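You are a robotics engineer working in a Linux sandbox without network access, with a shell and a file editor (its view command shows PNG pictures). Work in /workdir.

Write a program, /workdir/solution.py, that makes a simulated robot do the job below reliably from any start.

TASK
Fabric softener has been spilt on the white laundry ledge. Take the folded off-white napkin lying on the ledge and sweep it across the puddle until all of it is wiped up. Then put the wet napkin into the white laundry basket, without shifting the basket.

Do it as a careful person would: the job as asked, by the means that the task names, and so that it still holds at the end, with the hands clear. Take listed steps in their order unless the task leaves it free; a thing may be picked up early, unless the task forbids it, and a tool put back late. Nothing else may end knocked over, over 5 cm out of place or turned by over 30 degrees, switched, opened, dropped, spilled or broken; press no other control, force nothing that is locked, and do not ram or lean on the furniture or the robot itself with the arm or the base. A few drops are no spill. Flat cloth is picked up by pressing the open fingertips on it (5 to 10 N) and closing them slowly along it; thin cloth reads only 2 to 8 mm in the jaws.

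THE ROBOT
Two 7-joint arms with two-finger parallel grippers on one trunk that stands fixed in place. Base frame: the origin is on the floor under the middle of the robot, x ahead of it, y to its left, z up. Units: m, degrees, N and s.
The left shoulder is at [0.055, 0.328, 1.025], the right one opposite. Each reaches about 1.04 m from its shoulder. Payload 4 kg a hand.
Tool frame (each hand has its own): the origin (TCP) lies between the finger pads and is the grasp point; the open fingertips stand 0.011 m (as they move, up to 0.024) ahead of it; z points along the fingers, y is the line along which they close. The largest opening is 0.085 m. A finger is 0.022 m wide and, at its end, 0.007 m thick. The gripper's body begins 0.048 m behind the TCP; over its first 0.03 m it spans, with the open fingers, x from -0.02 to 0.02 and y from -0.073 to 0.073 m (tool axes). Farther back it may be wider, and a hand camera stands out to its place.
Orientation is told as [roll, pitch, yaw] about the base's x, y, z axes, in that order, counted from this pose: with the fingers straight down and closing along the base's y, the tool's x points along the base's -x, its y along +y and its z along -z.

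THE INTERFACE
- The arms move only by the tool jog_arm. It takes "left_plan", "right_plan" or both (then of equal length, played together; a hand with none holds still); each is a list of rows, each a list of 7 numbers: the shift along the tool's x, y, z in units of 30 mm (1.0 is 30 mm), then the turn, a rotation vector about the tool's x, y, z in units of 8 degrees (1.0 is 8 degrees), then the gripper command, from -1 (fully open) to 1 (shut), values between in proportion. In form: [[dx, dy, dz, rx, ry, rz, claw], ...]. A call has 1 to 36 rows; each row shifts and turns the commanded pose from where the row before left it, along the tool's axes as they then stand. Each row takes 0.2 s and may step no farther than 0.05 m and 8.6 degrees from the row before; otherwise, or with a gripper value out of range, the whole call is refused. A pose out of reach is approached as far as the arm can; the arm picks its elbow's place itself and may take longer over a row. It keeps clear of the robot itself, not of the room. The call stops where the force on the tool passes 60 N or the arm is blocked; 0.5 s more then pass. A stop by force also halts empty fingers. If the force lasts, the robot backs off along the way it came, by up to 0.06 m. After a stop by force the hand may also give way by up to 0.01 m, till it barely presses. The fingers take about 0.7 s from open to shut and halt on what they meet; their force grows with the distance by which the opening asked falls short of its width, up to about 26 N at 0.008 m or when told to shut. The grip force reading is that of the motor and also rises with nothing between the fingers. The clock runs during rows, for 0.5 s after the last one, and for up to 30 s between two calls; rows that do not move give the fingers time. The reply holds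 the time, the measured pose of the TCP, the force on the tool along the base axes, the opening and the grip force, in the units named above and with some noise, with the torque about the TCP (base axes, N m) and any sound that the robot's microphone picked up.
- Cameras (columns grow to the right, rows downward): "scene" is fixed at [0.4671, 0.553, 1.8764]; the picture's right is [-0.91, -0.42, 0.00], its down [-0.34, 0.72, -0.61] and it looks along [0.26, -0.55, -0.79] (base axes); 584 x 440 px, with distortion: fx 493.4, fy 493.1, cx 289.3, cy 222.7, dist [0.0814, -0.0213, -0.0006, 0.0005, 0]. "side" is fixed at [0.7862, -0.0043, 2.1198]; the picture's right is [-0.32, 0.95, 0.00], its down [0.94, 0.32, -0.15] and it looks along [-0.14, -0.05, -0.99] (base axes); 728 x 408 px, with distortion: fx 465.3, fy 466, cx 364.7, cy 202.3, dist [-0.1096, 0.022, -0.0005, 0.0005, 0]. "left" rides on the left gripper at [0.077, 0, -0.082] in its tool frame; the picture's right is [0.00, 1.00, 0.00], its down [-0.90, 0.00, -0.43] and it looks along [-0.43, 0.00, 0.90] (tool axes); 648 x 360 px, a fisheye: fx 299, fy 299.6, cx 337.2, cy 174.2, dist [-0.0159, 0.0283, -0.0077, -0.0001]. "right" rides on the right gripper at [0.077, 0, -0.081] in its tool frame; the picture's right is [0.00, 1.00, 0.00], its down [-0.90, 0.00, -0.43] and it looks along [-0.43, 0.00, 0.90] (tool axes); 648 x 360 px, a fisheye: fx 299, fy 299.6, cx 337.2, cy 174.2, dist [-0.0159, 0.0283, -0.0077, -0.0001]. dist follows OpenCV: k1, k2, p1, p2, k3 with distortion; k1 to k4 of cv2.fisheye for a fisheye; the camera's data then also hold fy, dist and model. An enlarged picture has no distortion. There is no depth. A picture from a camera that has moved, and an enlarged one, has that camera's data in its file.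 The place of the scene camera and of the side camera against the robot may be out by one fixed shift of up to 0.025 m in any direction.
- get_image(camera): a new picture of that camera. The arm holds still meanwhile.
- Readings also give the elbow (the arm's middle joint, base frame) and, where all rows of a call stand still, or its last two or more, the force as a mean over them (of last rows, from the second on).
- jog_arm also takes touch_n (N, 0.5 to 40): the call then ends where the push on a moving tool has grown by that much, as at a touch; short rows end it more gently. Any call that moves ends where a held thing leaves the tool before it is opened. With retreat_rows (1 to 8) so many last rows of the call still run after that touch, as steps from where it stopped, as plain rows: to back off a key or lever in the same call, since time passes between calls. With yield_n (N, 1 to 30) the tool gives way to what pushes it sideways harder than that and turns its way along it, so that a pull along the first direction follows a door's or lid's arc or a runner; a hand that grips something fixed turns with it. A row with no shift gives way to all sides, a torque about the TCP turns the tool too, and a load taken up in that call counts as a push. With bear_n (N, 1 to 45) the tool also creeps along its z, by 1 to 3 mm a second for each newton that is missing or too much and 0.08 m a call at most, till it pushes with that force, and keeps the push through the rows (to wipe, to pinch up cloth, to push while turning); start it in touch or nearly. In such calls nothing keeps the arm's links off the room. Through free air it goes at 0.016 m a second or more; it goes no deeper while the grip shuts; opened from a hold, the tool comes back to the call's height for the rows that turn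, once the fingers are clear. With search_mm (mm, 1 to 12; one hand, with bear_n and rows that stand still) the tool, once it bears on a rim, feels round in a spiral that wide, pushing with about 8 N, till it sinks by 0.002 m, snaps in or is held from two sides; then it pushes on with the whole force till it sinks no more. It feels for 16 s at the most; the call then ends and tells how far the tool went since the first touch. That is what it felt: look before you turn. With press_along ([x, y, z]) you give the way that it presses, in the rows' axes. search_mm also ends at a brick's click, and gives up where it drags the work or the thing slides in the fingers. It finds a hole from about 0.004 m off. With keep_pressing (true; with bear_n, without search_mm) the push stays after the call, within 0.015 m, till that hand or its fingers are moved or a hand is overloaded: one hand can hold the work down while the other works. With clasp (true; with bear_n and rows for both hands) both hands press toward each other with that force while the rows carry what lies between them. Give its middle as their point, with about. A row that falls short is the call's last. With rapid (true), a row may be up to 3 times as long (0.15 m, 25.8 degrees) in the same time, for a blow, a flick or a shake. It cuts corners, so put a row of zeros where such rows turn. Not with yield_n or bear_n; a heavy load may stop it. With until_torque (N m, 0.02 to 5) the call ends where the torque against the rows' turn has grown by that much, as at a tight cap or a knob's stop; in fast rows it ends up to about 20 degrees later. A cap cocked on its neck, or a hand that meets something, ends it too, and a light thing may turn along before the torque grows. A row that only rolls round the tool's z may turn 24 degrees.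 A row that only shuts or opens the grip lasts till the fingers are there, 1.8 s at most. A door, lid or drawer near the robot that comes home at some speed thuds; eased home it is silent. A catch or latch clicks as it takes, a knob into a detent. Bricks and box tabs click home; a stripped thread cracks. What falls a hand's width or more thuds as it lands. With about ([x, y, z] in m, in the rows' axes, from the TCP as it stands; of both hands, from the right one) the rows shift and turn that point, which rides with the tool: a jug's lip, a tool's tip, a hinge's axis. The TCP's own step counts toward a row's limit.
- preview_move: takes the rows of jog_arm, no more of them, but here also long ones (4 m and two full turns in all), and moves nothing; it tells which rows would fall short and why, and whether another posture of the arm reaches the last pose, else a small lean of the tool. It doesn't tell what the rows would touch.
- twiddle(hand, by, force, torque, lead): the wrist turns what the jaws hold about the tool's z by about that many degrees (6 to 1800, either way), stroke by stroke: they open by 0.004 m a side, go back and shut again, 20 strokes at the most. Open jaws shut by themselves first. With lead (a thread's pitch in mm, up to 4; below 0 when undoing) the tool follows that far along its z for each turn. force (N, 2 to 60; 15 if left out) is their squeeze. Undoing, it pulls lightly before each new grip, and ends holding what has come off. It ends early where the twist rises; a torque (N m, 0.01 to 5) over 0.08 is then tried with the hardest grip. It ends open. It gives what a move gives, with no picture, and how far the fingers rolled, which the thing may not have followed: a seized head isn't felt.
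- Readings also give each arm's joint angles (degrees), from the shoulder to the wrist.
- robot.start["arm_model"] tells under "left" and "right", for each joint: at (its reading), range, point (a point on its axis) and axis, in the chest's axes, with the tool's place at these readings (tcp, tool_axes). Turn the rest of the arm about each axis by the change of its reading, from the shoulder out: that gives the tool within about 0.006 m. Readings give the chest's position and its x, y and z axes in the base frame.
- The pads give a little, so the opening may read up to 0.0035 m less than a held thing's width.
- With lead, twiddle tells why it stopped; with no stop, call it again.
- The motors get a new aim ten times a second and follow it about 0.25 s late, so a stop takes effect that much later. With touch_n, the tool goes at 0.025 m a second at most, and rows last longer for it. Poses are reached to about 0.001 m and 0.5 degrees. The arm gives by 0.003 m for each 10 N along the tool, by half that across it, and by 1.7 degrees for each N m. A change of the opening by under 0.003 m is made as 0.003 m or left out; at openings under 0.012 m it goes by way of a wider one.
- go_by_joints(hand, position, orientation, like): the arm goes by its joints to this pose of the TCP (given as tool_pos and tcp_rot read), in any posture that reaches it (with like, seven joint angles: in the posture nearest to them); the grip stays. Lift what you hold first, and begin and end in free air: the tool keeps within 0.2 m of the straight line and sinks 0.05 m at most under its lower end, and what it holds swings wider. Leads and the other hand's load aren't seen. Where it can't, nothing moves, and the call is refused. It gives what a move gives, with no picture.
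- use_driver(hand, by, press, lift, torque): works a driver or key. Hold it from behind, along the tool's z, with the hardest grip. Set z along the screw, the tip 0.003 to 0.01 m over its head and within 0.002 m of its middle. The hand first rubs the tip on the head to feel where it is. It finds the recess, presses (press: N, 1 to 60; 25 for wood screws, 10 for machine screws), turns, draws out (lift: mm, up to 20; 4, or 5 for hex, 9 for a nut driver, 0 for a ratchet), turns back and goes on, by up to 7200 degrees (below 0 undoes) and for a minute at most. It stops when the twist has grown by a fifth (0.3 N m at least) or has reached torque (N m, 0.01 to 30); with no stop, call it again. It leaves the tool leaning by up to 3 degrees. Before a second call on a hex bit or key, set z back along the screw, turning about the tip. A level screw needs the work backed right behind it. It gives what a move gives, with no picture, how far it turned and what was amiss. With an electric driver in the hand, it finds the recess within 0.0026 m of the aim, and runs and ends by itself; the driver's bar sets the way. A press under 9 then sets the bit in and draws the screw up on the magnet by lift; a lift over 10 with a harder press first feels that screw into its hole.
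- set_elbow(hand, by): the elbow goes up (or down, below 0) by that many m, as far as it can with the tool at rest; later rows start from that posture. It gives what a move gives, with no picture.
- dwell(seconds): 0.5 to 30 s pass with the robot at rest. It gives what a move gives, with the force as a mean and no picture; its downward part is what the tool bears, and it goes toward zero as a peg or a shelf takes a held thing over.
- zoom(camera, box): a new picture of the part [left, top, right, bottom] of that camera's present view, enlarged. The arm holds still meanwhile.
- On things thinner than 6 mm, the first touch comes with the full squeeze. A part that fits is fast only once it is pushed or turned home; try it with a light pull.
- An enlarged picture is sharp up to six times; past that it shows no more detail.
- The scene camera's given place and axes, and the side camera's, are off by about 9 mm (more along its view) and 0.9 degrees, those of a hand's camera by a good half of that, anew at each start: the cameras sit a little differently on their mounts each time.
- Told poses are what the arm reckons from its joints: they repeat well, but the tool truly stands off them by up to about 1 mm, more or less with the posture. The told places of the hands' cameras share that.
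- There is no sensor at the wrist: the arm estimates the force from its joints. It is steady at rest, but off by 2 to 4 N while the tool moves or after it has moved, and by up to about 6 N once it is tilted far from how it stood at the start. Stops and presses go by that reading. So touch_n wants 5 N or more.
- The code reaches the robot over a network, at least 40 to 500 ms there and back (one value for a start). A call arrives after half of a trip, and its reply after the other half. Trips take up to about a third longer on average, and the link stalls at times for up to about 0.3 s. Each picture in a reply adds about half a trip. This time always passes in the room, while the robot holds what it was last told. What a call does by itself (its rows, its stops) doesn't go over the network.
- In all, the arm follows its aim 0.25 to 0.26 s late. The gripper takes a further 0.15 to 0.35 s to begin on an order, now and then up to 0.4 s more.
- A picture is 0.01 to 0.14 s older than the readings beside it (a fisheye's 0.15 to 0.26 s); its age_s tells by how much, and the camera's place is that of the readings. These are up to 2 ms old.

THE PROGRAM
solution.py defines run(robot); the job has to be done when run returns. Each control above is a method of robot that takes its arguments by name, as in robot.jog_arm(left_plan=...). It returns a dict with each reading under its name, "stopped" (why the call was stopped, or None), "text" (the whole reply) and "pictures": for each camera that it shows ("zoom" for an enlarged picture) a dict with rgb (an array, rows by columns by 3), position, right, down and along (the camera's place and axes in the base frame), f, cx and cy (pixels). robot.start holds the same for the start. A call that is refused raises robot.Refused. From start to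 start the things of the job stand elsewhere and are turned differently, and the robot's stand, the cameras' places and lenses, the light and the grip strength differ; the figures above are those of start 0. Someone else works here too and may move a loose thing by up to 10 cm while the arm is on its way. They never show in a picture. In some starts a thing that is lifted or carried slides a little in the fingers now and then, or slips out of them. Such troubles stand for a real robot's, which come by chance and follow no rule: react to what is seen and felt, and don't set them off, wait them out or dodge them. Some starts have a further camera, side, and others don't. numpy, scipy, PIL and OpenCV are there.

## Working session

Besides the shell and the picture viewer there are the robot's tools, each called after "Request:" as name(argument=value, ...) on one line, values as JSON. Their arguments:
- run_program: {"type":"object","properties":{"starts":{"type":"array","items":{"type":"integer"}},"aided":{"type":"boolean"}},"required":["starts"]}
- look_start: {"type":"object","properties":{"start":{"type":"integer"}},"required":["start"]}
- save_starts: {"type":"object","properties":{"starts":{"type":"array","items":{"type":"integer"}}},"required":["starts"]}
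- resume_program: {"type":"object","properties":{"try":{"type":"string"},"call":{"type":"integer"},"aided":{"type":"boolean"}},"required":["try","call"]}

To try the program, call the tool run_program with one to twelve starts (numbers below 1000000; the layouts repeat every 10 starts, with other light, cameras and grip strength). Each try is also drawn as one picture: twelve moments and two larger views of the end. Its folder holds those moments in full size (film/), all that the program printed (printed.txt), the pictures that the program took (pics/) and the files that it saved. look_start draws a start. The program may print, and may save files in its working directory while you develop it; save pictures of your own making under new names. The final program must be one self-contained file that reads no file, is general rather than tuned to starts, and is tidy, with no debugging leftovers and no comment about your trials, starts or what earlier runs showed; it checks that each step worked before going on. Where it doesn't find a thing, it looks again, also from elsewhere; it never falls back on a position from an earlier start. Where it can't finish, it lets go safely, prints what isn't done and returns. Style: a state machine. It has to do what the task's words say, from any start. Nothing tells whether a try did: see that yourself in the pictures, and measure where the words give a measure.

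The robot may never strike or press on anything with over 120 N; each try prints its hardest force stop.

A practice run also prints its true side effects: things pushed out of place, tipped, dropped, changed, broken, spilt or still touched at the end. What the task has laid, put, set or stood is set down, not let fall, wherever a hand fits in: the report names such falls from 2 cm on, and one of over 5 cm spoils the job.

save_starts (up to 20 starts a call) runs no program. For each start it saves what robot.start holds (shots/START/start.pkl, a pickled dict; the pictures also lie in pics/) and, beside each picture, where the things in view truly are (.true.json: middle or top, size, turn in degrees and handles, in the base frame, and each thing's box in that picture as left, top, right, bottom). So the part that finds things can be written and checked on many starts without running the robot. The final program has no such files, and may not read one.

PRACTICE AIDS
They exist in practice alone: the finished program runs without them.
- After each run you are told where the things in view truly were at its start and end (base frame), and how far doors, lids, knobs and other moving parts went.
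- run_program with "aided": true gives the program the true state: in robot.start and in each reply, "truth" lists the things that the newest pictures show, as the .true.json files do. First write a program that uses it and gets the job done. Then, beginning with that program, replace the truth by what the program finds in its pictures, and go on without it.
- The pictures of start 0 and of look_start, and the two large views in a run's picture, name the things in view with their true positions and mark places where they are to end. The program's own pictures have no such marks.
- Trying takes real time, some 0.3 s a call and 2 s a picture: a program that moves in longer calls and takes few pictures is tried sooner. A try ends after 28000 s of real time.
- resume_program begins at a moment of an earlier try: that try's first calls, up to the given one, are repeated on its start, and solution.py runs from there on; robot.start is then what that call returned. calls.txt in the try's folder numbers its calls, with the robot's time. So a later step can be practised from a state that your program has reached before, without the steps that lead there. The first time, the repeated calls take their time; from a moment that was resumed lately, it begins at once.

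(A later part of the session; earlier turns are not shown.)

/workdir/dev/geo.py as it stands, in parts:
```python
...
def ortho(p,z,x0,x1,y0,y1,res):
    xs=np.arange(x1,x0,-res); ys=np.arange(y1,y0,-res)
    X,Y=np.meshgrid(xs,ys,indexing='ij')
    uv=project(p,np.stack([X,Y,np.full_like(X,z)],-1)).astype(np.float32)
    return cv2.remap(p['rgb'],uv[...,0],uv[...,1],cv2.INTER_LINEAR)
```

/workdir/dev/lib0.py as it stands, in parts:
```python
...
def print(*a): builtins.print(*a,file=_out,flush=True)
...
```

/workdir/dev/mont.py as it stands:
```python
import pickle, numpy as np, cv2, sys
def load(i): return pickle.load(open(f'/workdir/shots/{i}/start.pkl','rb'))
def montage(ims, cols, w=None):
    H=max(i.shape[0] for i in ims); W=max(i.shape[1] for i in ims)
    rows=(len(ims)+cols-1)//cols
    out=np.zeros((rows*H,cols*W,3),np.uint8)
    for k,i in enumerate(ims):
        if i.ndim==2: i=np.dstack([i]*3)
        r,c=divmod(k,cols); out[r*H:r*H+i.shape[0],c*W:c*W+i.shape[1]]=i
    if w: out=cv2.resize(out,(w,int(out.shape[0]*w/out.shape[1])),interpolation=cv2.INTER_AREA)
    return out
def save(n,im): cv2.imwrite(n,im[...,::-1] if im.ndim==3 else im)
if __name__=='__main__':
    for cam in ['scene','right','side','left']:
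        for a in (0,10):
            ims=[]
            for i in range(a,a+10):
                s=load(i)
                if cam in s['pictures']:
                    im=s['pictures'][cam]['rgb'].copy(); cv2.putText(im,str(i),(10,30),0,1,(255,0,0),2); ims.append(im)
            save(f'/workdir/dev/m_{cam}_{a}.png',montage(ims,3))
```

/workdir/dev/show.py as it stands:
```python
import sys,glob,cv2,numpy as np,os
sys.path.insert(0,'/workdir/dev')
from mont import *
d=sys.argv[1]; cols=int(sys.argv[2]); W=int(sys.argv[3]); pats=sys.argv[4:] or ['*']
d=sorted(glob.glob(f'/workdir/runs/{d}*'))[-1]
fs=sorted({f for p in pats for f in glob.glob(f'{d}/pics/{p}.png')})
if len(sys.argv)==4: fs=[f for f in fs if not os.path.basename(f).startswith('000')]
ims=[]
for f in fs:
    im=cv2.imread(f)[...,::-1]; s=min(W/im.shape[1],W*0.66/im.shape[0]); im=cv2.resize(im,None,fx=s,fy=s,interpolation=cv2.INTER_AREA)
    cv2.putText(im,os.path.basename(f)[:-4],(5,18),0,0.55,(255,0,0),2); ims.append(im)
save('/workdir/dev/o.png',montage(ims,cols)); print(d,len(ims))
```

```bash
cd /workdir; for d in runs/*start2?; do echo $d; grep -v "^go" $d/log.txt | cut -c1-200; done; cat runs/*start25/log.txt | cut -c1-170;  python3 dev/show.py '*start25' 3 560
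```

```text
runs/009_start20
     napkin [0.726, -0.221, 0.907] -101.0 0 [0.9, 0.914]
     napkin [0.773, -0.258, 0.907] -101.0 0 [0.9, 0.914]
     napkin [0.784, -0.266, 0.908] -101.0 0 [0.9, 0.915]
     napkin [0.789, -0.27, 0.907] -101.0 0 [0.9, 0.914]
runs/009_start21
     napkin [0.741, -0.206, 0.907] -5.0 0 [0.9, 0.914]
     ['left hand out of reach, approached as far as the arm can: row 7 (row 7: joint 6, 7 at its end (1 is at the shoulder); short by 0.011 m and 6.0 degrees)']
     ['left hand out of reach, approached as far as the arm can: row 1 (row 1: joint 6, 7 at its end (1 is at the shoulder); short by 0.016 m and 7.0 degrees)']
runs/009_start22
     napkin [0.783, -0.319, 0.907] 83.0 0 [0.9, 0.914]
     napkin [0.811, -0.264, 0.907] 83.0 0 [0.9, 0.914]
     ['left hand out of reach, approached as far as the arm can: row 7 (row 7: joint 6, 7 at its end (1 is at the shoulder); short by 0.011 m and 6.0 degrees)']
     ['left hand out of reach, approached as far as the arm can: row 1 (row 1: joint 6, 7 at its end (1 is at the shoulder); short by 0.018 m and 7.0 degrees)']
runs/009_start23
     napkin [0.752, -0.303, 0.907] -25.0 0 [0.9, 0.914]
runs/009_start24
     napkin [0.757, -0.254, 0.907] 84.0 0 [0.9, 0.914]
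     ['left hand out of reach, approached as far as the arm can: row 7 (row 7: joint 6, 7 at its end (1 is at the shoulder); short by 0.011 m and 6.0 degrees)']
     ['left hand out of reach, approached as far as the arm can: row 1 (row 1: joint 6, 7 at its end (1 is at the shoulder); short by 0.017 m and 7.0 degrees)']
runs/009_start25
     napkin [0.848, -0.259, 0.907] -94.0 0 [0.9, 0.914]
runs/009_start26
     napkin [0.783, -0.203, 0.907] -180.0 0 [0.9, 0.914]
runs/009_start27
     napkin [0.794, -0.194, 0.907] -179.0 0 [0.9, 0.914]
     ['left hand out of reach, approached as far as the arm can: row 7 (row 7: joint 6, 7 at its end (1 is at the shoulder); short by 0.011 m and 6.0 degrees)']
     ['left hand out of reach, approached as far as the arm can: row 1 (row 1: joint 6, 7 at its end (1 is at the shoulder); short by 0.016 m and 7.0 degrees)']
runs/009_start28
     napkin [0.784, -0.204, 0.907] 164.0 0 [0.9, 0.914]
     ['left hand out of reach, approached as far as the arm can: row 7 (row 7: joint 6, 7 at its end (1 is at the shoulder); short by 0.011 m and 6.0 degrees)']
     ['left hand out of reach, approached as far as the arm can: row 1 (row 1: joint 6, 7 at its end (1 is at the shoulder); short by 0.018 m and 7.0 degrees)']
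runs/009_start29
     napkin [0.787, -0.237, 0.907] -28.0 0 [0.9, 0.914]
go t 5.0 [0.6202, -0.3297, 1.1297] [0.1, 27.9, -179.9] F [-0.8, 0.8, -1.1] w 0.0853 0.0 q [144.2, -17.3, 134.4, 82.5, 17.5, 57.8, -11.0] T [-0.03, -0.43, 0.06] STOP 
     napkin [0.848, -0.259, 0.907] -94.0 0 [0.9, 0.914]
go t 6.7 [0.7406, -0.4001, 1.1207] [-0.2, 29.7, -179.9] F [0.5, 0.4, -1.0] w 0.0853 0.0 q [150.2, -35.0, 138.8, 59.2, 24.5, 63.1, -5.0] T [0.17, -0.29, 0.0] STOP 
go t 8.8 [0.8281, -0.2807, 1.0202] [0.0, 27.5, 179.7] F [0.8, -0.4, -1.1] w 0.0853 0.0 q [169.9, -51.4, 142.0, 45.0, 37.0, 64.0, -18.0] T [0.21, -0.21, 0.14] STOP 
go t 10.3 [0.8479, -0.2779, 0.9599] [0.0, 26.9, -179.8] F [0.6, -0.6, -1.5] w 0.0853 0.1 q [169.8, -57.3, 139.8, 45.0, 41.7, 60.2, -19.4] T [0.22, -0.3, 0.14] STOP 
go t 13.1 [0.7693, -0.5102, 1.0397] [0.2, 27.9, 179.8] F [-0.1, 1.1, -1.6] w 0.0853 0.0 q [141.1, -47.8, 130.5, 54.7, 34.3, 61.8, 0.3] T [0.06, -0.41, 0.03] STOP 
go t 16.4 [0.4503, -0.6507, 1.1506] [0.3, 15.4, -179.9] F [0.4, 1.0, -1.1] w 0.0853 0.2 q [94.5, -26.7, 115.6, 69.1, 17.4, 84.0, 27.2] T [-0.09, -0.12, 0.12] STOP 
go t 21.6 [0.6196, 0.2006, 1.361] [-0.1, 54.9, 179.9] F [-1.1, 1.4, -3.4] w 0.0853 0.0 q [-112.3, -9.2, -119.0, 66.7, 1.4, 54.6, -11.3] T [-0.13, -0.56, -0.19] STOP 
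go t 23.5 [0.75, 0.1347, 1.34] [0.3, 49.8, -179.6] F [-0.3, -0.3, -3.5] w 0.0853 0.1 q [-146.3, -34.9, -130.5, 27.2, -24.6, 74.6, -7.9] T [0.17, -0.68, -0.04] STOP 
go t 27.4 [0.7307, 0.0505, 1.3192] [-55.3, -0.4, 74.9] F [-1.2, 2.1, -2.7] w 0.0853 0.0 q [-140.2, -26.5, -146.7, 48.8, -15.7, 52.6, 91.4] T [-0.33, -0.62, -0.2] STOP 
go t 29.3 [0.8094, 0.169, 1.2603] [-42.0, 0.3, 75.1] F [-0.1, 0.4, -2.3] w 0.0853 0.1 q [-166.5, -44.0, -146.9, 15.9, -34.7, 80.8, 99.8] T [-0.03, -0.18, -0.08] STOP 
/workdir/runs/009_start25 9
```

View /workdir/dev/o.png

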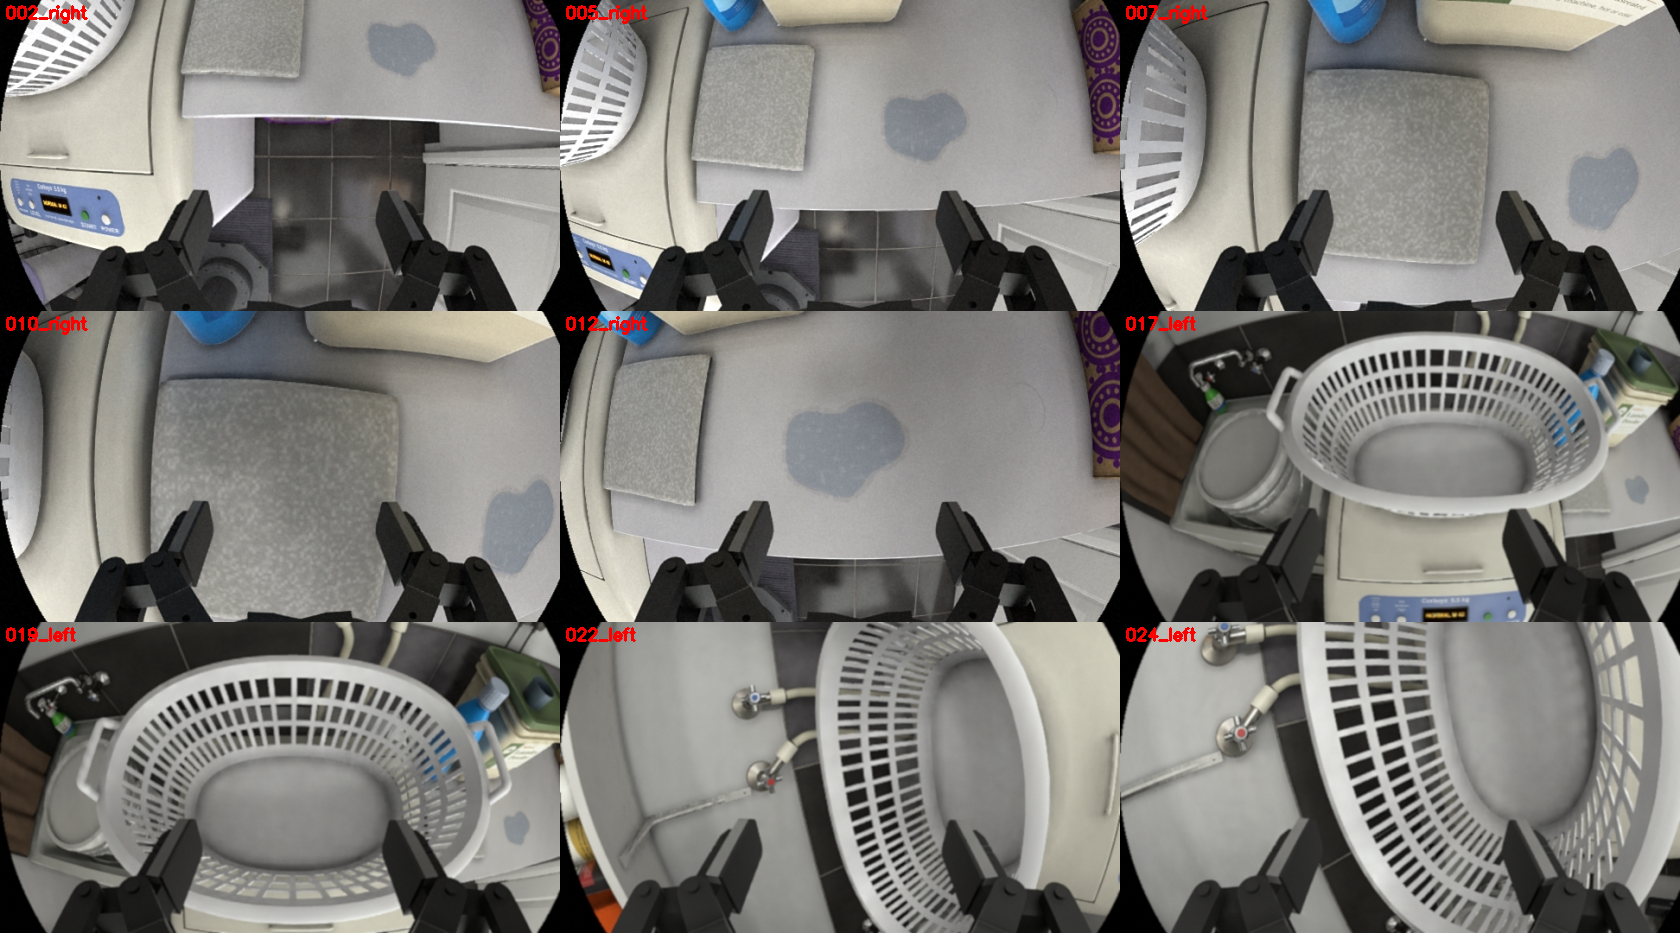

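```bash
cd /workdir; ls; ls dev; cat dev/lib0.py; echo ------; cat dev/geo.py; echo -----; cat dev/kin.py; echo -----; cat dev/hand.py
```

```text
dev
pics
runs
shots
solution.py
start0
e1.py
e2.py
e3.py
e4.py
e5.py
e6.py
e7.py
e8.py
geo.py
hand.py
kin.py
last.sh
lib0.py
m_left_0.png
m_left_10.png
m_right_0.png
m_right_10.png
m_scene_0.png
m_scene_10.png
m_side_0.png
m_side_10.png
mont.py
o.png
plan.py
show.py
t1.py
import numpy as np, cv2, pickle
from scipy.spatial.transform import Rotation as Rot
R0=np.diag([-1.,1,-1])
def rpy2R(r): return Rot.from_euler('xyz',r,degrees=True).as_matrix()@R0
def lean(tilt,head=0.,spin=180.):
    return (Rot.from_euler('z',head,degrees=True)*Rot.from_euler('y',-tilt,degrees=True)*Rot.from_euler('z',-spin,degrees=True)).as_matrix()@R0
class B:
    def __init__(s,robot):
        s.r=robot; s.last=robot.start; s.grip={'left':-1,'right':-1}; s.n=0
        for h in s.grip:
            if s.last[h+'_grip_width']<0.06: s.grip[h]=1
    def pose(s,h): return np.array(s.last[h+'_tool_pos']),rpy2R(s.last[h+'_tcp_rot'])
    def log(s,tag,h,r):
        s.last=r
        print(tag,'t',r['time_s'],r[h+'_tool_pos'],r[h+'_tcp_rot'],'F',r[h+'_force'],'w',r[h+'_grip_width'],r[h+'_finger_force'],'q',r[h+'_joint angles'],'T',r[h+'_ft_torque'],'STOP',(r['stopped'] or '')[:90])
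        extra=[l for l in r['text'].split('\n') if not l.startswith(('left_','right_','chest','time_s','stopped','right joints','left joints'))]
        if extra: print('    ',extra)
        s.tr(r)
    def tr(s,r):
        for t in r.get('truth',[]) or []:
            if 'napkin' in t['name']:
                k=(t['centre'],t['yaw'],t['tilt'],t['foot_top_z'])
                if k!=getattr(s,'k',None): print('     napkin',*k)
                s.k=k; s.nap=t
    def rows(s,h,way,step=0.03,turn=7.,grip=None):
        p,R=s.pose(h); rows=[]; g=s.grip[h] if grip is None else grip
        for q,Q in way:
            q=np.array(q,float); Q=R if Q is None else Q
            rv=Rot.from_matrix(R.T@Q).as_rotvec(degrees=True)
            n=max(1,int(np.ceil(max(np.linalg.norm(q-p)/step,np.linalg.norm(rv)/turn))))
            d=(q-p)/n; dR=Rot.from_rotvec(rv/n,degrees=True).as_matrix()
            for k in range(n):
                rows.append([*(R.T@d/0.03),*(rv/n/8),g]); R=R@dR
            p=q
        return [[float(x) for x in r] for r in rows]
    def play(s,h,rows,tag='',**kw):
        for a in range(0,len(rows),36):
            r=s.r.jog_arm(**{h+'_plan':rows[a:a+36]},**kw); s.log(tag,h,r)
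            s.grip[h]=rows[a:a+36][-1][6]
            if r['stopped']: break
        return r
    def go(s,h,way,step=0.03,turn=7.,grip=None,tag='go',**kw):
        return s.play(h,s.rows(h,way,step,turn,grip),tag,**kw)
    def down(s,h): return [float(x) for x in s.pose(h)[1].T@np.array([0,0,-1.])]
    def pic(s,cam,name=None):
        r=s.r.get_image(camera=cam); p=r['pictures'][cam]
        s.tr(r)
        if name: pickle.dump(p,open(name+'.pkl','wb'))
        return p
    def zoom(s,cam,P,half=0.15):
        p=s.r.start['pictures'].get(cam) or s.cams[cam]
        d=np.array(P)-p['position']; z=d@p['along']; u=p['cx']+p['f']*(d@p['right'])/z; v=p['cy']+p['f']*(d@p['down'])/z; h=p['f']*half/z
        H,W=p['rgb'].shape[:2]
        try: return s.r.zoom(camera=cam,box=[int(max(0,u-h*1.3)),int(max(0,v-h)),int(min(W,u+h*1.3)),int(min(H,v+h))])
        except s.r.Refused as e: print('refused',e)

import builtins
_out=open('log.txt','w')
def print(*a): builtins.print(*a,file=_out,flush=True)
def level(head,pitch=0.,side=1):
    """fingers along heading, pitched down; tool x (camera) to the right for side=1"""
    z=np.array([1.,0,0]); x=np.array([0,-side,0.]); M=np.c_[x,np.cross(z,x),z]
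    return Rot.from_euler('yz',[pitch,head],degrees=True).as_matrix()@M
def dirv(head): return np.array([np.cos(np.radians(head)),np.sin(np.radians(head)),0])
------
import pickle, json, numpy as np, cv2
from mont import *
def truth(i):
    t=json.load(open(f'/workdir/shots/{i}/pics/000_scene.true.json'))['things']
    return {x['name']:x for x in t}
def offset(i):
    b=truth(i)['white laundry basket']['top']; return np.array([b[0]-0.835,b[1]-0.185,0])
def project(p, P):
    P=np.asarray(P,float); d=P-np.asarray(p['position'])
    X=d@np.asarray(p['right']); Y=d@np.asarray(p['down']); Z=d@np.asarray(p['along'])
    k=p.get('dist'); m=p.get('model')
    if m=='fisheye':
        r=np.hypot(X,Y)+1e-12; th=np.arctan2(r,Z); t2=th*th
        s=th*(1+t2*(k[0]+t2*(k[1]+t2*(k[2]+t2*k[3]))))/r; x,y=X*s,Y*s
    else:
        x,y=X/Z,Y/Z
        if k is not None:
            r2=x*x+y*y; s=1+r2*(k[0]+r2*(k[1]+r2*k[4]))
            x,y=x*s+2*k[2]*x*y+k[3]*(r2+2*x*x), y*s+k[2]*(r2+2*y*y)+2*k[3]*x*y
    return np.stack([p['cx']+p['f']*x,p['cy']+p.get('fy',p['f'])*y],-1)
def ray(p,uv):
    K=np.array([[p['f'],0,p['cx']],[0,p.get('fy',p['f']),p['cy']],[0,0,1]])
    uv=np.array(uv,float).reshape(-1,1,2)
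    if p.get('model')=='fisheye': n=cv2.fisheye.undistortPoints(uv,K,np.array(p['dist'],float))
    else: n=cv2.undistortPoints(uv,K,np.array(p.get('dist',[0,0,0,0,0]),float))
    n=n.reshape(-1,2)
    d=n[:,:1]*np.array(p['right'])+n[:,1:]*np.array(p['down'])+np.array(p['along'])
    return d/np.linalg.norm(d,axis=1,keepdims=True)
def tri(obs):
    A=np.zeros((3,3));b=np.zeros(3);L=[]
    for i,cam,uv in obs:
        p=load(i)['pictures'][cam]; o=p['position']-offset(i); d=ray(p,uv)[0]
        M=np.eye(3)-np.outer(d,d); A+=M; b+=M@o; L.append((M,o))
    x=np.linalg.solve(A,b)
    return x.round(3),[round(float(np.linalg.norm(M@(x-o))),3) for M,o in L]
def onz(i,cam,uv,z):
    p=load(i)['pictures'][cam]; o=p['position']-offset(i); d=ray(p,uv)[0]
    return (o+d*(z-o[2])/d[2]).round(3)
def ortho(p,z,x0,x1,y0,y1,res):
    xs=np.arange(x1,x0,-res); ys=np.arange(y1,y0,-res)
    X,Y=np.meshgrid(xs,ys,indexing='ij')
    uv=project(p,np.stack([X,Y,np.full_like(X,z)],-1)).astype(np.float32)
    return cv2.remap(p['rgb'],uv[...,0],uv[...,1],cv2.INTER_LINEAR)
-----
import numpy as np, pickle
from scipy.spatial.transform import Rotation as Rot
S=pickle.load(open('/workdir/shots/0/start.pkl','rb'))
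AM=S['arm_model']; CH=np.array(S['chest position'])
def rod(a,t):
    K=np.array([[0,-a[2],a[1]],[a[2],0,-a[0]],[-a[1],a[0],0]]); return np.eye(3)+np.sin(t)*K+(1-np.cos(t))*K@K
def fk(h,q):
    m=AM[h]; R=np.eye(3); t=np.zeros(3); P=[];A=[]
    for p,a,q0,qi in zip(m['point'],m['axis'],m['at'],q):
        p=np.array(p);a=np.array(a)/np.linalg.norm(a); P.append(R@p+t+CH); A.append(R@a)
        r=rod(a,np.radians(qi-q0)); t=R@(p-r@p)+t; R=R@r
    return R@np.array(m['tcp'])+t+CH, R@np.array(m['tool_axes']).T, np.array(P), np.array(A)
def ik(h,p,R,q,it=60):
    q=np.array(q,float); lim=np.array(AM[h]['range'])
    for _ in range(it):
        x,X,P,A=fk(h,q); e=np.r_[p-x,0.3*Rot.from_matrix(R@X.T).as_rotvec()]
        if np.linalg.norm(e)<2e-4: break
        J=np.vstack([np.cross(A,x-P).T,0.3*A.T])
        free=np.ones(7)
        for _ in range(2):
            Jf=J*free; dq=np.degrees(Jf.T@np.linalg.solve(Jf@Jf.T+1e-4*np.eye(6),e))
            free=free*~(((q>=lim[:,1])&(dq>0))|((q<=lim[:,0])&(dq<0)))
        q=np.clip(q+dq*min(1,15/np.abs(dq).max()),lim[:,0],lim[:,1])
    return q,np.linalg.norm(e)
-----
import numpy as np, itertools
from scipy.spatial.transform import Rotation as Rot
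R0=np.diag([-1.,1,-1])
def rpy2R(r): return Rot.from_euler('xyz',r,degrees=True).as_matrix()@R0
def boxes(w):
    tip=0.024-0.013*(w/0.085)**2.5; h=w/2
    return [((-.011,.011),(h,h+.014),(tip-.045,tip)),((-.011,.011),(-h-.014,-h),(tip-.045,tip)),
            ((-.02,.02),(-.064-.009*w/.085,.064+.009*w/.085),(-.085,-.045)),
            ((-.038,.038),(-.043,.043),(-.15,-.07)),
            ((.055,.105),(-.018,.018),(-.115,-.068)),
            ((.03,.082),(-.046,.046),(-.165,-.135)),
            ((-.072,-.03),(-.02,.02),(-.115,-.07))]
def corners(b): return np.array(list(itertools.product(*b)))
EDG=[(i,j) for i in range(8) for j in range(i) if bin(i^j).count('1')==1]
```

```bash
cd /workdir; cat dev/e8.py; echo ------; cat dev/e7.py; echo -----; cat dev/plan.py; echo ----; cat dev/mont.py; echo ----; cat dev/last.sh; cat dev/show.py; ls runs; ls runs/009_start20 runs/009_start20/pics
```

```text
def run(robot):
    b=B(robot)
    T={t['name']:t for t in robot.start['truth']}
    n=np.array(T['folded napkin']['centre']); bk=np.array(T['white laundry basket']['top']); off=bk-[0.835,0.185,0.937]
    D={'off':off}
    def pic(h,name):
        r=robot.get_image(camera=h); D[name]=dict(r['pictures'][h],truth=r['truth'],pose=b.pose(h)); b.tr(r)
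    h='right'
    b.go(h,[([0.5,-0.33,1.13],lean(12,0,90)),([0.62,-0.33,1.13],lean(28))],turn=8.5); pic(h,'first')
    b.go(h,[(off+[0.69,-0.35,1.12],lean(30))]); pic(h,'survey')
    b.go(h,[([n[0]-0.02,n[1]-0.02,1.02],lean(27))]); pic(h,'near')
    b.go(h,[([n[0],n[1]-0.02,0.96],lean(27))]); pic(h,'hover')
    b.go(h,[(off+[0.72,-0.46,1.04],lean(28))]); pic(h,'puddle')
    b.go(h,[([0.45,-0.65,1.15],lean(15))])
    h='left'
    b.go(h,[([0.48,0.3,1.25],lean(20,0,90)),([0.62,0.2,1.36],lean(55))],turn=8.5); pic(h,'bfirst')
    b.go(h,[(off+[0.70,0.185,1.34],lean(50))]); pic(h,'bsurvey')
    b.go(h,[(off+[0.68,0.10,1.32],level(-15,35,1))]); pic(h,'bcarry1')
    b.go(h,[(off+[0.76,0.22,1.26],level(-15,48,1))]); pic(h,'bcarry2')
    pickle.dump(D,open('data.pkl','wb'))
------
def run(robot):
    b=B(robot); h='left'
    def z(cam,box): robot.zoom(camera=cam,box=box)
    def snap(): z('scene',[20,170,340,440])
    b.play(h,[[0,0,0,0,0,0,0.4]]*2,'open'); b.pic('left')
    b.play(h,[[0,0,0,0,0,0,-0.4]]*2,'open'); b.pic('left'); snap()
    p,R=b.pose(h)
    b.go(h,[(p-R[:,2]*0.04,R)],step=0.01); b.pic('left'); snap()
    b.go(h,[([0.7,0.185,1.3],level(0,45,-1))],step=0.02); b.pic('left'); snap()
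-----
import numpy as np, itertools
from hand import *
from scipy.spatial import cKDTree
def level(head,pitch=0.,side=1):
    z=np.array([1.,0,0]); x=np.array([0,-side,0.]); M=np.c_[x,np.cross(z,x),z]
    return Rot.from_euler('yz',[pitch,head],degrees=True).as_matrix()@M
def boxpts(b,s=0.012):
    g=[np.linspace(l,h,max(2,int((h-l)/s)+2)) for l,h in b]
    P=np.array(list(itertools.product(*g))); on=np.zeros(len(P),bool)
    for k in range(3): on|=np.isclose(P[:,k],b[k][0])|np.isclose(P[:,k],b[k][1])
    return P[on]
def handpts(w):
    B=boxes(w); B.pop(3)
    P=[boxpts(b) for b in B]
    a=np.linspace(0,2*np.pi,20,endpoint=False)
    for z in np.arange(-0.08,-0.35,-0.012):
        r=0.04 if z>-0.14 else 0.046 if z>-0.22 else 0.055
        P.append(np.c_[r*np.cos(a),r*np.sin(a),z+0*a])
    return np.vstack(P)
def wall():
    t=np.linspace(0,2*np.pi,300); P=[]
    c,s=np.cos(t),np.sin(t); n=2.5
    u=np.sign(c)*abs(c)**(2/n); v=np.sign(s)*abs(s)**(2/n)
    for f in np.linspace(0,1,50): P.append(np.c_[(0.12+0.035*f)*u,(0.2+0.05*f)*v,0.937+0.233*f+0*u])
    for e in (0.008,0.016,0.024): P.append(np.c_[(0.155+e)*u,(0.25+e)*v,1.17+0*u])
    for sg in (1,-1): P.append(boxpts(((-.06,.06),(sg*.28-.02,sg*.28+.02),(1.17,1.21)),0.006))
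    return np.vstack(P)
W=cKDTree(wall())
def clear(P):
    return W.query(P)[0].min()
if __name__=='__main__':
  H=handpts(0.014); Ho=handpts(0.06); SH=np.array([0.055,0.328,1.025])
  for c in ([0.885,0.135,0],[0.885,0.285,0],[0.835,0.185,0]):
    c=np.array(c)
    for side in (1,-1):
      for pitch in (45,50,55,60,65,70):
        best=None
        for hd in (0,-15,-30,-45,-60):
          R=level(hd,pitch,side); f=np.array([np.cos(np.radians(hd)),np.sin(np.radians(hd)),0]); l=np.array([-f[1],f[0],0])
          for cx in np.arange(-0.04,0.041,0.01):
            for cy in np.arange(-0.12,0.081,0.02):
              e=np.array([cx,cy,0.942])+0.082*f; p=e-R[:,2]*0.152
              if np.linalg.norm(p+c-R[:,2]*0.3095-SH)>0.722: continue
              sl=clear(np.array([e+0.082*l,e-0.082*l]))
              q=np.abs(np.array([e+0.082*l,e-0.082*l])[:,:2])/[0.12,0.2]
              if ((q**2.5).sum(1)>1).any(): continue
              k=clear(Ho@R.T+p); m=min(k,sl+0.01)
              if best is None or m>best[0]: best=(round(m,3),round(k,3),round(sl,3),hd,round(cx,2),round(cy,2))
        print(c,side,pitch,best and [float(x) for x in best])
----
import pickle, numpy as np, cv2, sys
def load(i): return pickle.load(open(f'/workdir/shots/{i}/start.pkl','rb'))
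def montage(ims, cols, w=None):
    H=max(i.shape[0] for i in ims); W=max(i.shape[1] for i in ims)
    rows=(len(ims)+cols-1)//cols
    out=np.zeros((rows*H,cols*W,3),np.uint8)
    for k,i in enumerate(ims):
        if i.ndim==2: i=np.dstack([i]*3)
        r,c=divmod(k,cols); out[r*H:r*H+i.shape[0],c*W:c*W+i.shape[1]]=i
    if w: out=cv2.resize(out,(w,int(out.shape[0]*w/out.shape[1])),interpolation=cv2.INTER_AREA)
    return out
def save(n,im): cv2.imwrite(n,im[...,::-1] if im.ndim==3 else im)
if __name__=='__main__':
    for cam in ['scene','right','side','left']:
        for a in (0,10):
            ims=[]
            for i in range(a,a+10):
                s=load(i)
                if cam in s['pictures']:
                    im=s['pictures'][cam]['rgb'].copy(); cv2.putText(im,str(i),(10,30),0,1,(255,0,0),2); ims.append(im)
            save(f'/workdir/dev/m_{cam}_{a}.png',montage(ims,3))
----
cd /workdir; d=$(ls -d runs/* | tail -1); cat $d/log.txt | cut -c1-${CUT:-250}; tail -8 $d/printed.txt; python3 dev/show.py $(basename $d) ${1:-3} ${2:-560}
import sys,glob,cv2,numpy as np,os
sys.path.insert(0,'/workdir/dev')
from mont import *
d=sys.argv[1]; cols=int(sys.argv[2]); W=int(sys.argv[3]); pats=sys.argv[4:] or ['*']
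d=sorted(glob.glob(f'/workdir/runs/{d}*'))[-1]
fs=sorted({f for p in pats for f in glob.glob(f'{d}/pics/{p}.png')})
if len(sys.argv)==4: fs=[f for f in fs if not os.path.basename(f).startswith('000')]
ims=[]
for f in fs:
    im=cv2.imread(f)[...,::-1]; s=min(W/im.shape[1],W*0.66/im.shape[0]); im=cv2.resize(im,None,fx=s,fy=s,interpolation=cv2.INTER_AREA)
    cv2.putText(im,os.path.basename(f)[:-4],(5,18),0,0.55,(255,0,0),2); ims.append(im)
save('/workdir/dev/o.png',montage(ims,cols)); print(d,len(ims))
002_start10
003_start10
004_start10
005_start10
006_start10
007_start10
008_start10
009_start20
009_start21
009_start22
009_start23
009_start24
009_start25
009_start26
009_start27
009_start28
009_start29
runs/009_start20:
calls.txt
data.pkl
film
film.png
log.txt
pics
printed.txt
solution.py

runs/009_start20/pics:
000_left.json
000_left.png
000_right.json
000_right.png
000_scene.json
000_scene.png
000_side.json
000_side.png
002_right.json
002_right.png
005_right.json
005_right.png
007_right.json
007_right.png
010_right.json
010_right.png
012_right.json
012_right.png
017_left.json
017_left.png
019_left.json
019_left.png
022_left.json
022_left.png
024_left.json
024_left.png
```

```bash
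cd /workdir; cat > dev/d9.py <<'E'
import pickle,sys
sys.path.insert(0,'/workdir/dev')
from geo import *
def D(i): return pickle.load(open(f'/workdir/runs/009_start{i}/data.pkl','rb'))
def nap(p):
    for t in p['truth']:
        if 'napkin' in t['name']: return t
E
cd dev; python3 -c "
from d9 import *
ims=[]
for i in range(20,30):
    d=D(i); p=d['survey']; o=d['off']
    im=ortho(p,0.905,0.6+o[0],0.95+o[0],-0.65+o[1],-0.05+o[1],0.0013); cv2.putText(im,str(i),(5,20),0,0.7,(255,0,0),2); ims.append(im)
    t=nap(p); print(i,o.round(2),t and (t['centre'],t['yaw']), [k for k in p if k not in('rgb','truth','pose')])
save('o.png',montage(ims,3))
print(d['survey']['truth'])
"; cat /workdir/runs/008_start10/printed.txt; cat /workdir/runs/006_start10/log.txt | cut -c1-260
```

```text
20 [0. 0. 0.] ([0.726, -0.221, 0.907], -101.0) ['position', 'right', 'down', 'along', 'f', 'cx', 'cy', 'fy', 'dist', 'model', 'age_s']
21 [0.   0.05 0.  ] ([0.741, -0.206, 0.907], -5.0) ['position', 'right', 'down', 'along', 'f', 'cx', 'cy', 'fy', 'dist', 'model', 'age_s']
22 [ 0.   -0.05  0.  ] ([0.783, -0.319, 0.907], 83.0) ['position', 'right', 'down', 'along', 'f', 'cx', 'cy', 'fy', 'dist', 'model', 'age_s']
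23 [ 0.   -0.05  0.  ] ([0.752, -0.303, 0.907], -25.0) ['position', 'right', 'down', 'along', 'f', 'cx', 'cy', 'fy', 'dist', 'model', 'age_s']
24 [0. 0. 0.] ([0.757, -0.254, 0.907], 84.0) ['position', 'right', 'down', 'along', 'f', 'cx', 'cy', 'fy', 'dist', 'model', 'age_s']
25 [ 0.05 -0.05  0.  ] ([0.848, -0.259, 0.907], -94.0) ['position', 'right', 'down', 'along', 'f', 'cx', 'cy', 'fy', 'dist', 'model', 'age_s']
26 [0. 0. 0.] ([0.783, -0.203, 0.907], -180.0) ['position', 'right', 'down', 'along', 'f', 'cx', 'cy', 'fy', 'dist', 'model', 'age_s']
27 [0.  0.1 0. ] ([0.794, -0.194, 0.907], -179.0) ['position', 'right', 'down', 'along', 'f', 'cx', 'cy', 'fy', 'dist', 'model', 'age_s']
28 [0.05 0.05 0.  ] ([0.784, -0.204, 0.907], 164.0) ['position', 'right', 'down', 'along', 'f', 'cx', 'cy', 'fy', 'dist', 'model', 'age_s']
29 [0.05 0.   0.  ] ([0.787, -0.237, 0.907], -28.0) ['position', 'right', 'down', 'along', 'f', 'cx', 'cy', 'fy', 'dist', 'model', 'age_s']
[{'name': 'folded napkin', 'centre': [0.787, -0.237, 0.907], 'size': [0.164, 0.164, 0.014], 'yaw': -28.0, 'tilt': 0, 'foot_top_z': [0.9, 0.914]}, {'name': 'white laundry basket', 'top': [0.885, 0.185, 0.937], 'size': [0.32, 0.18], 'yaw': -90.0}, {'name': 'washer program button', 'centre': [0.539, 0.331, 0.888], 'handles': [[0.539, 0.331, 0.89]], 'moves': 'slides', 'axis': [0.24, 0.0, -0.97], 'now': -0.0, 'shut_open': [0.0, 0.003]}, {'name': 'dosing cup', 'centre': [1.01, -0.275, 1.216], 'size': [0.054, 0.053, 0.045], 'yaw': -90.0, 'tilt': 0, 'foot_top_z': [1.193, 1.239]}, {'name': 'washer water level button', 'centre': [0.539, 0.276, 0.888], 'handles': [[0.539, 0.276, 0.89]], 'moves': 'slides', 'axis': [0.24, 0.0, -0.97], 'now': -0.0, 'shut_open': [0.0, 0.003]}, {'name': 'powder pail lid', 'centre': [1.05, -0.322, 1.189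], 'size': [0.212, 0.196, 0.008], 'yaw': -87.0, 'tilt': 0, 'foot_top_z': [1.185, 1.193]}, {'name': 'laundry powder pail', 'centre': [1.05, -0.33, 1.042], 'size': [0.222, 0.19, 0.285], 'yaw': -87.0, 'tilt': 0, 'foot_top_z': [0.9, 1.185]}, {'name': 'lid', 'centre': [1.015, -0.172, 1.184], 'size': [0.042, 0.042, 0.045], 'yaw': -10.0, 'tilt': 0, 'foot_top_z': [1.161, 1.206]}, {'name': 'fabric softener bottle', 'centre': [1.015, -0.172, 1.051], 'size': [0.1, 0.062, 0.303], 'yaw': -10.0, 'tilt': 0, 'foot_top_z': [0.9, 1.203]}, {'name': 'lint wand', 'centre': [0.954, -0.302, 1.435], 'size': [0.023, 0.011, 0.222], 'yaw': -90.0, 'tilt': 0, 'foot_top_z': [1.324, 1.546]}, {'name': 'washer start button', 'centre': [0.539, 0.09, 0.888], 'handles': [[0.539, 0.09, 0.89]], 'moves': 'slides', 'axis': [0.24, 0.0, -0.97], 'now': -0.0, 'shut_open': [0.0, 0.003]}, {'name': 'dryer timer dial', 'centre': [0.778, -0.471, 1.486], 'handles': [[0.771, -0.471, 1.486]], 'moves': 'turns', 'axis': [1.0, 0.0, 0.0], 'pivot': [0.787, -0.471, 1.486], 'now': 0.0, 'shut_open': [0.0, 240.0]}, {'name': 'dryer heat dial', 'centre': [0.778, -0.548, 1.486], 'handles': [[0.771, -0.548, 1.486]], 'moves': 'turns', 'axis': [1.0, 0.0, 0.0], 'pivot': [0.787, -0.548, 1.486], 'now': 0.0, 'shut_open': [-50.0, 50.0]}, {'name': 'washer power button', 'centre': [0.539, 0.035, 0.888], 'handles': [[0.539, 0.035, 0.89]], 'moves': 'slides', 'axis': [0.24, 0.0, -0.97], 'now': -0.0, 'shut_open': [0.0, 0.003]}]
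go t 34.4 [0.6292, -0.3398, 0.9297] [90.2, 0.1, -68.1] F [-2.4, 1.6, -4.0] w 0.0105 24.3 q [126.7, -67.8, 147.0, 131.4, 52.7, -72.7, 119.1] T [0.36, -0.24, -0.97] STOP 
     napkin [0.721, -0.302, 0.93] -113.0 0 [0.923, 0.937]
go t 36.0 [0.63, -0.34, 0.9108] [90.1, -0.1, -68.1] F [-4.7, 1.1, 3.8] w 0.0105 24.2 q [126.9, -70.9, 147.7, 130.1, 53.8, -73.1, 120.9] T [0.51, -0.44, -0.71] STOP 
     napkin [0.722, -0.302, 0.911] -113.0 0 [0.903, 0.918]
go t 39.4 [0.6297, -0.4479, 0.9051] [89.6, 0.1, -74.3] F [-5.7, 4.2, -0.1] w 0.0105 24.3 q [117.2, -69.0, 150.7, 124.7, 60.4, -69.7, 111.7] T [0.42, -0.63, -0.58] STOP 
     napkin [0.725, -0.42, 0.905] -119.0 0 [0.898, 0.912]
go t 45.8 [0.6281, -0.6615, 0.905] [89.4, 0.1, -80.2] F [-1.2, 3.8, -0.1] w 0.0105 23.8 q [102.3, -69.2, 150.5, 100.7, 81.2, -60.1, 82.7] T [0.26, -0.48, -0.63] STOP 
     napkin [0.725, -0.644, 0.905] -125.0 0 [0.898, 0.912]
go t 54.0 [0.6294, -0.3225, 0.9053] [89.2, 0.0, -68.8] F [-11.5, -5.5, -0.6] w 0.0105 24.0 q [127.9, -73.4, 144.7, 131.8, 49.3, -73.1, 126.5] T [0.45, -0.68, -0.8] STOP 
     napkin [0.722, -0.286, 0.905] -114.0 0 [0.898, 0.912]
go t 61.8 [0.6303, -0.6498, 0.9052] [89.4, 0.2, -78.3] F [-19.0, 11.5, -0.4] w 0.0105 23.9 q [102.4, -69.5, 149.7, 100.5, 83.2, -59.5, 81.7] T [0.3, -0.18, -0.61] STOP 
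     napkin [0.727, -0.629, 0.905] -123.0 0 [0.898, 0.912]
go t 69.4 [0.6294, -0.3444, 0.9054] [88.8, -0.2, -72.0] F [-39.8, -24.6, 3.1] w 0.0105 24.7 q [126.6, -73.1, 144.7, 132.4, 47.3, -74.3, 127.4] T [0.28, -0.5, -1.34] STOP 
     napkin [0.724, -0.313, 0.905] -117.0 0 [0.898, 0.912]
```

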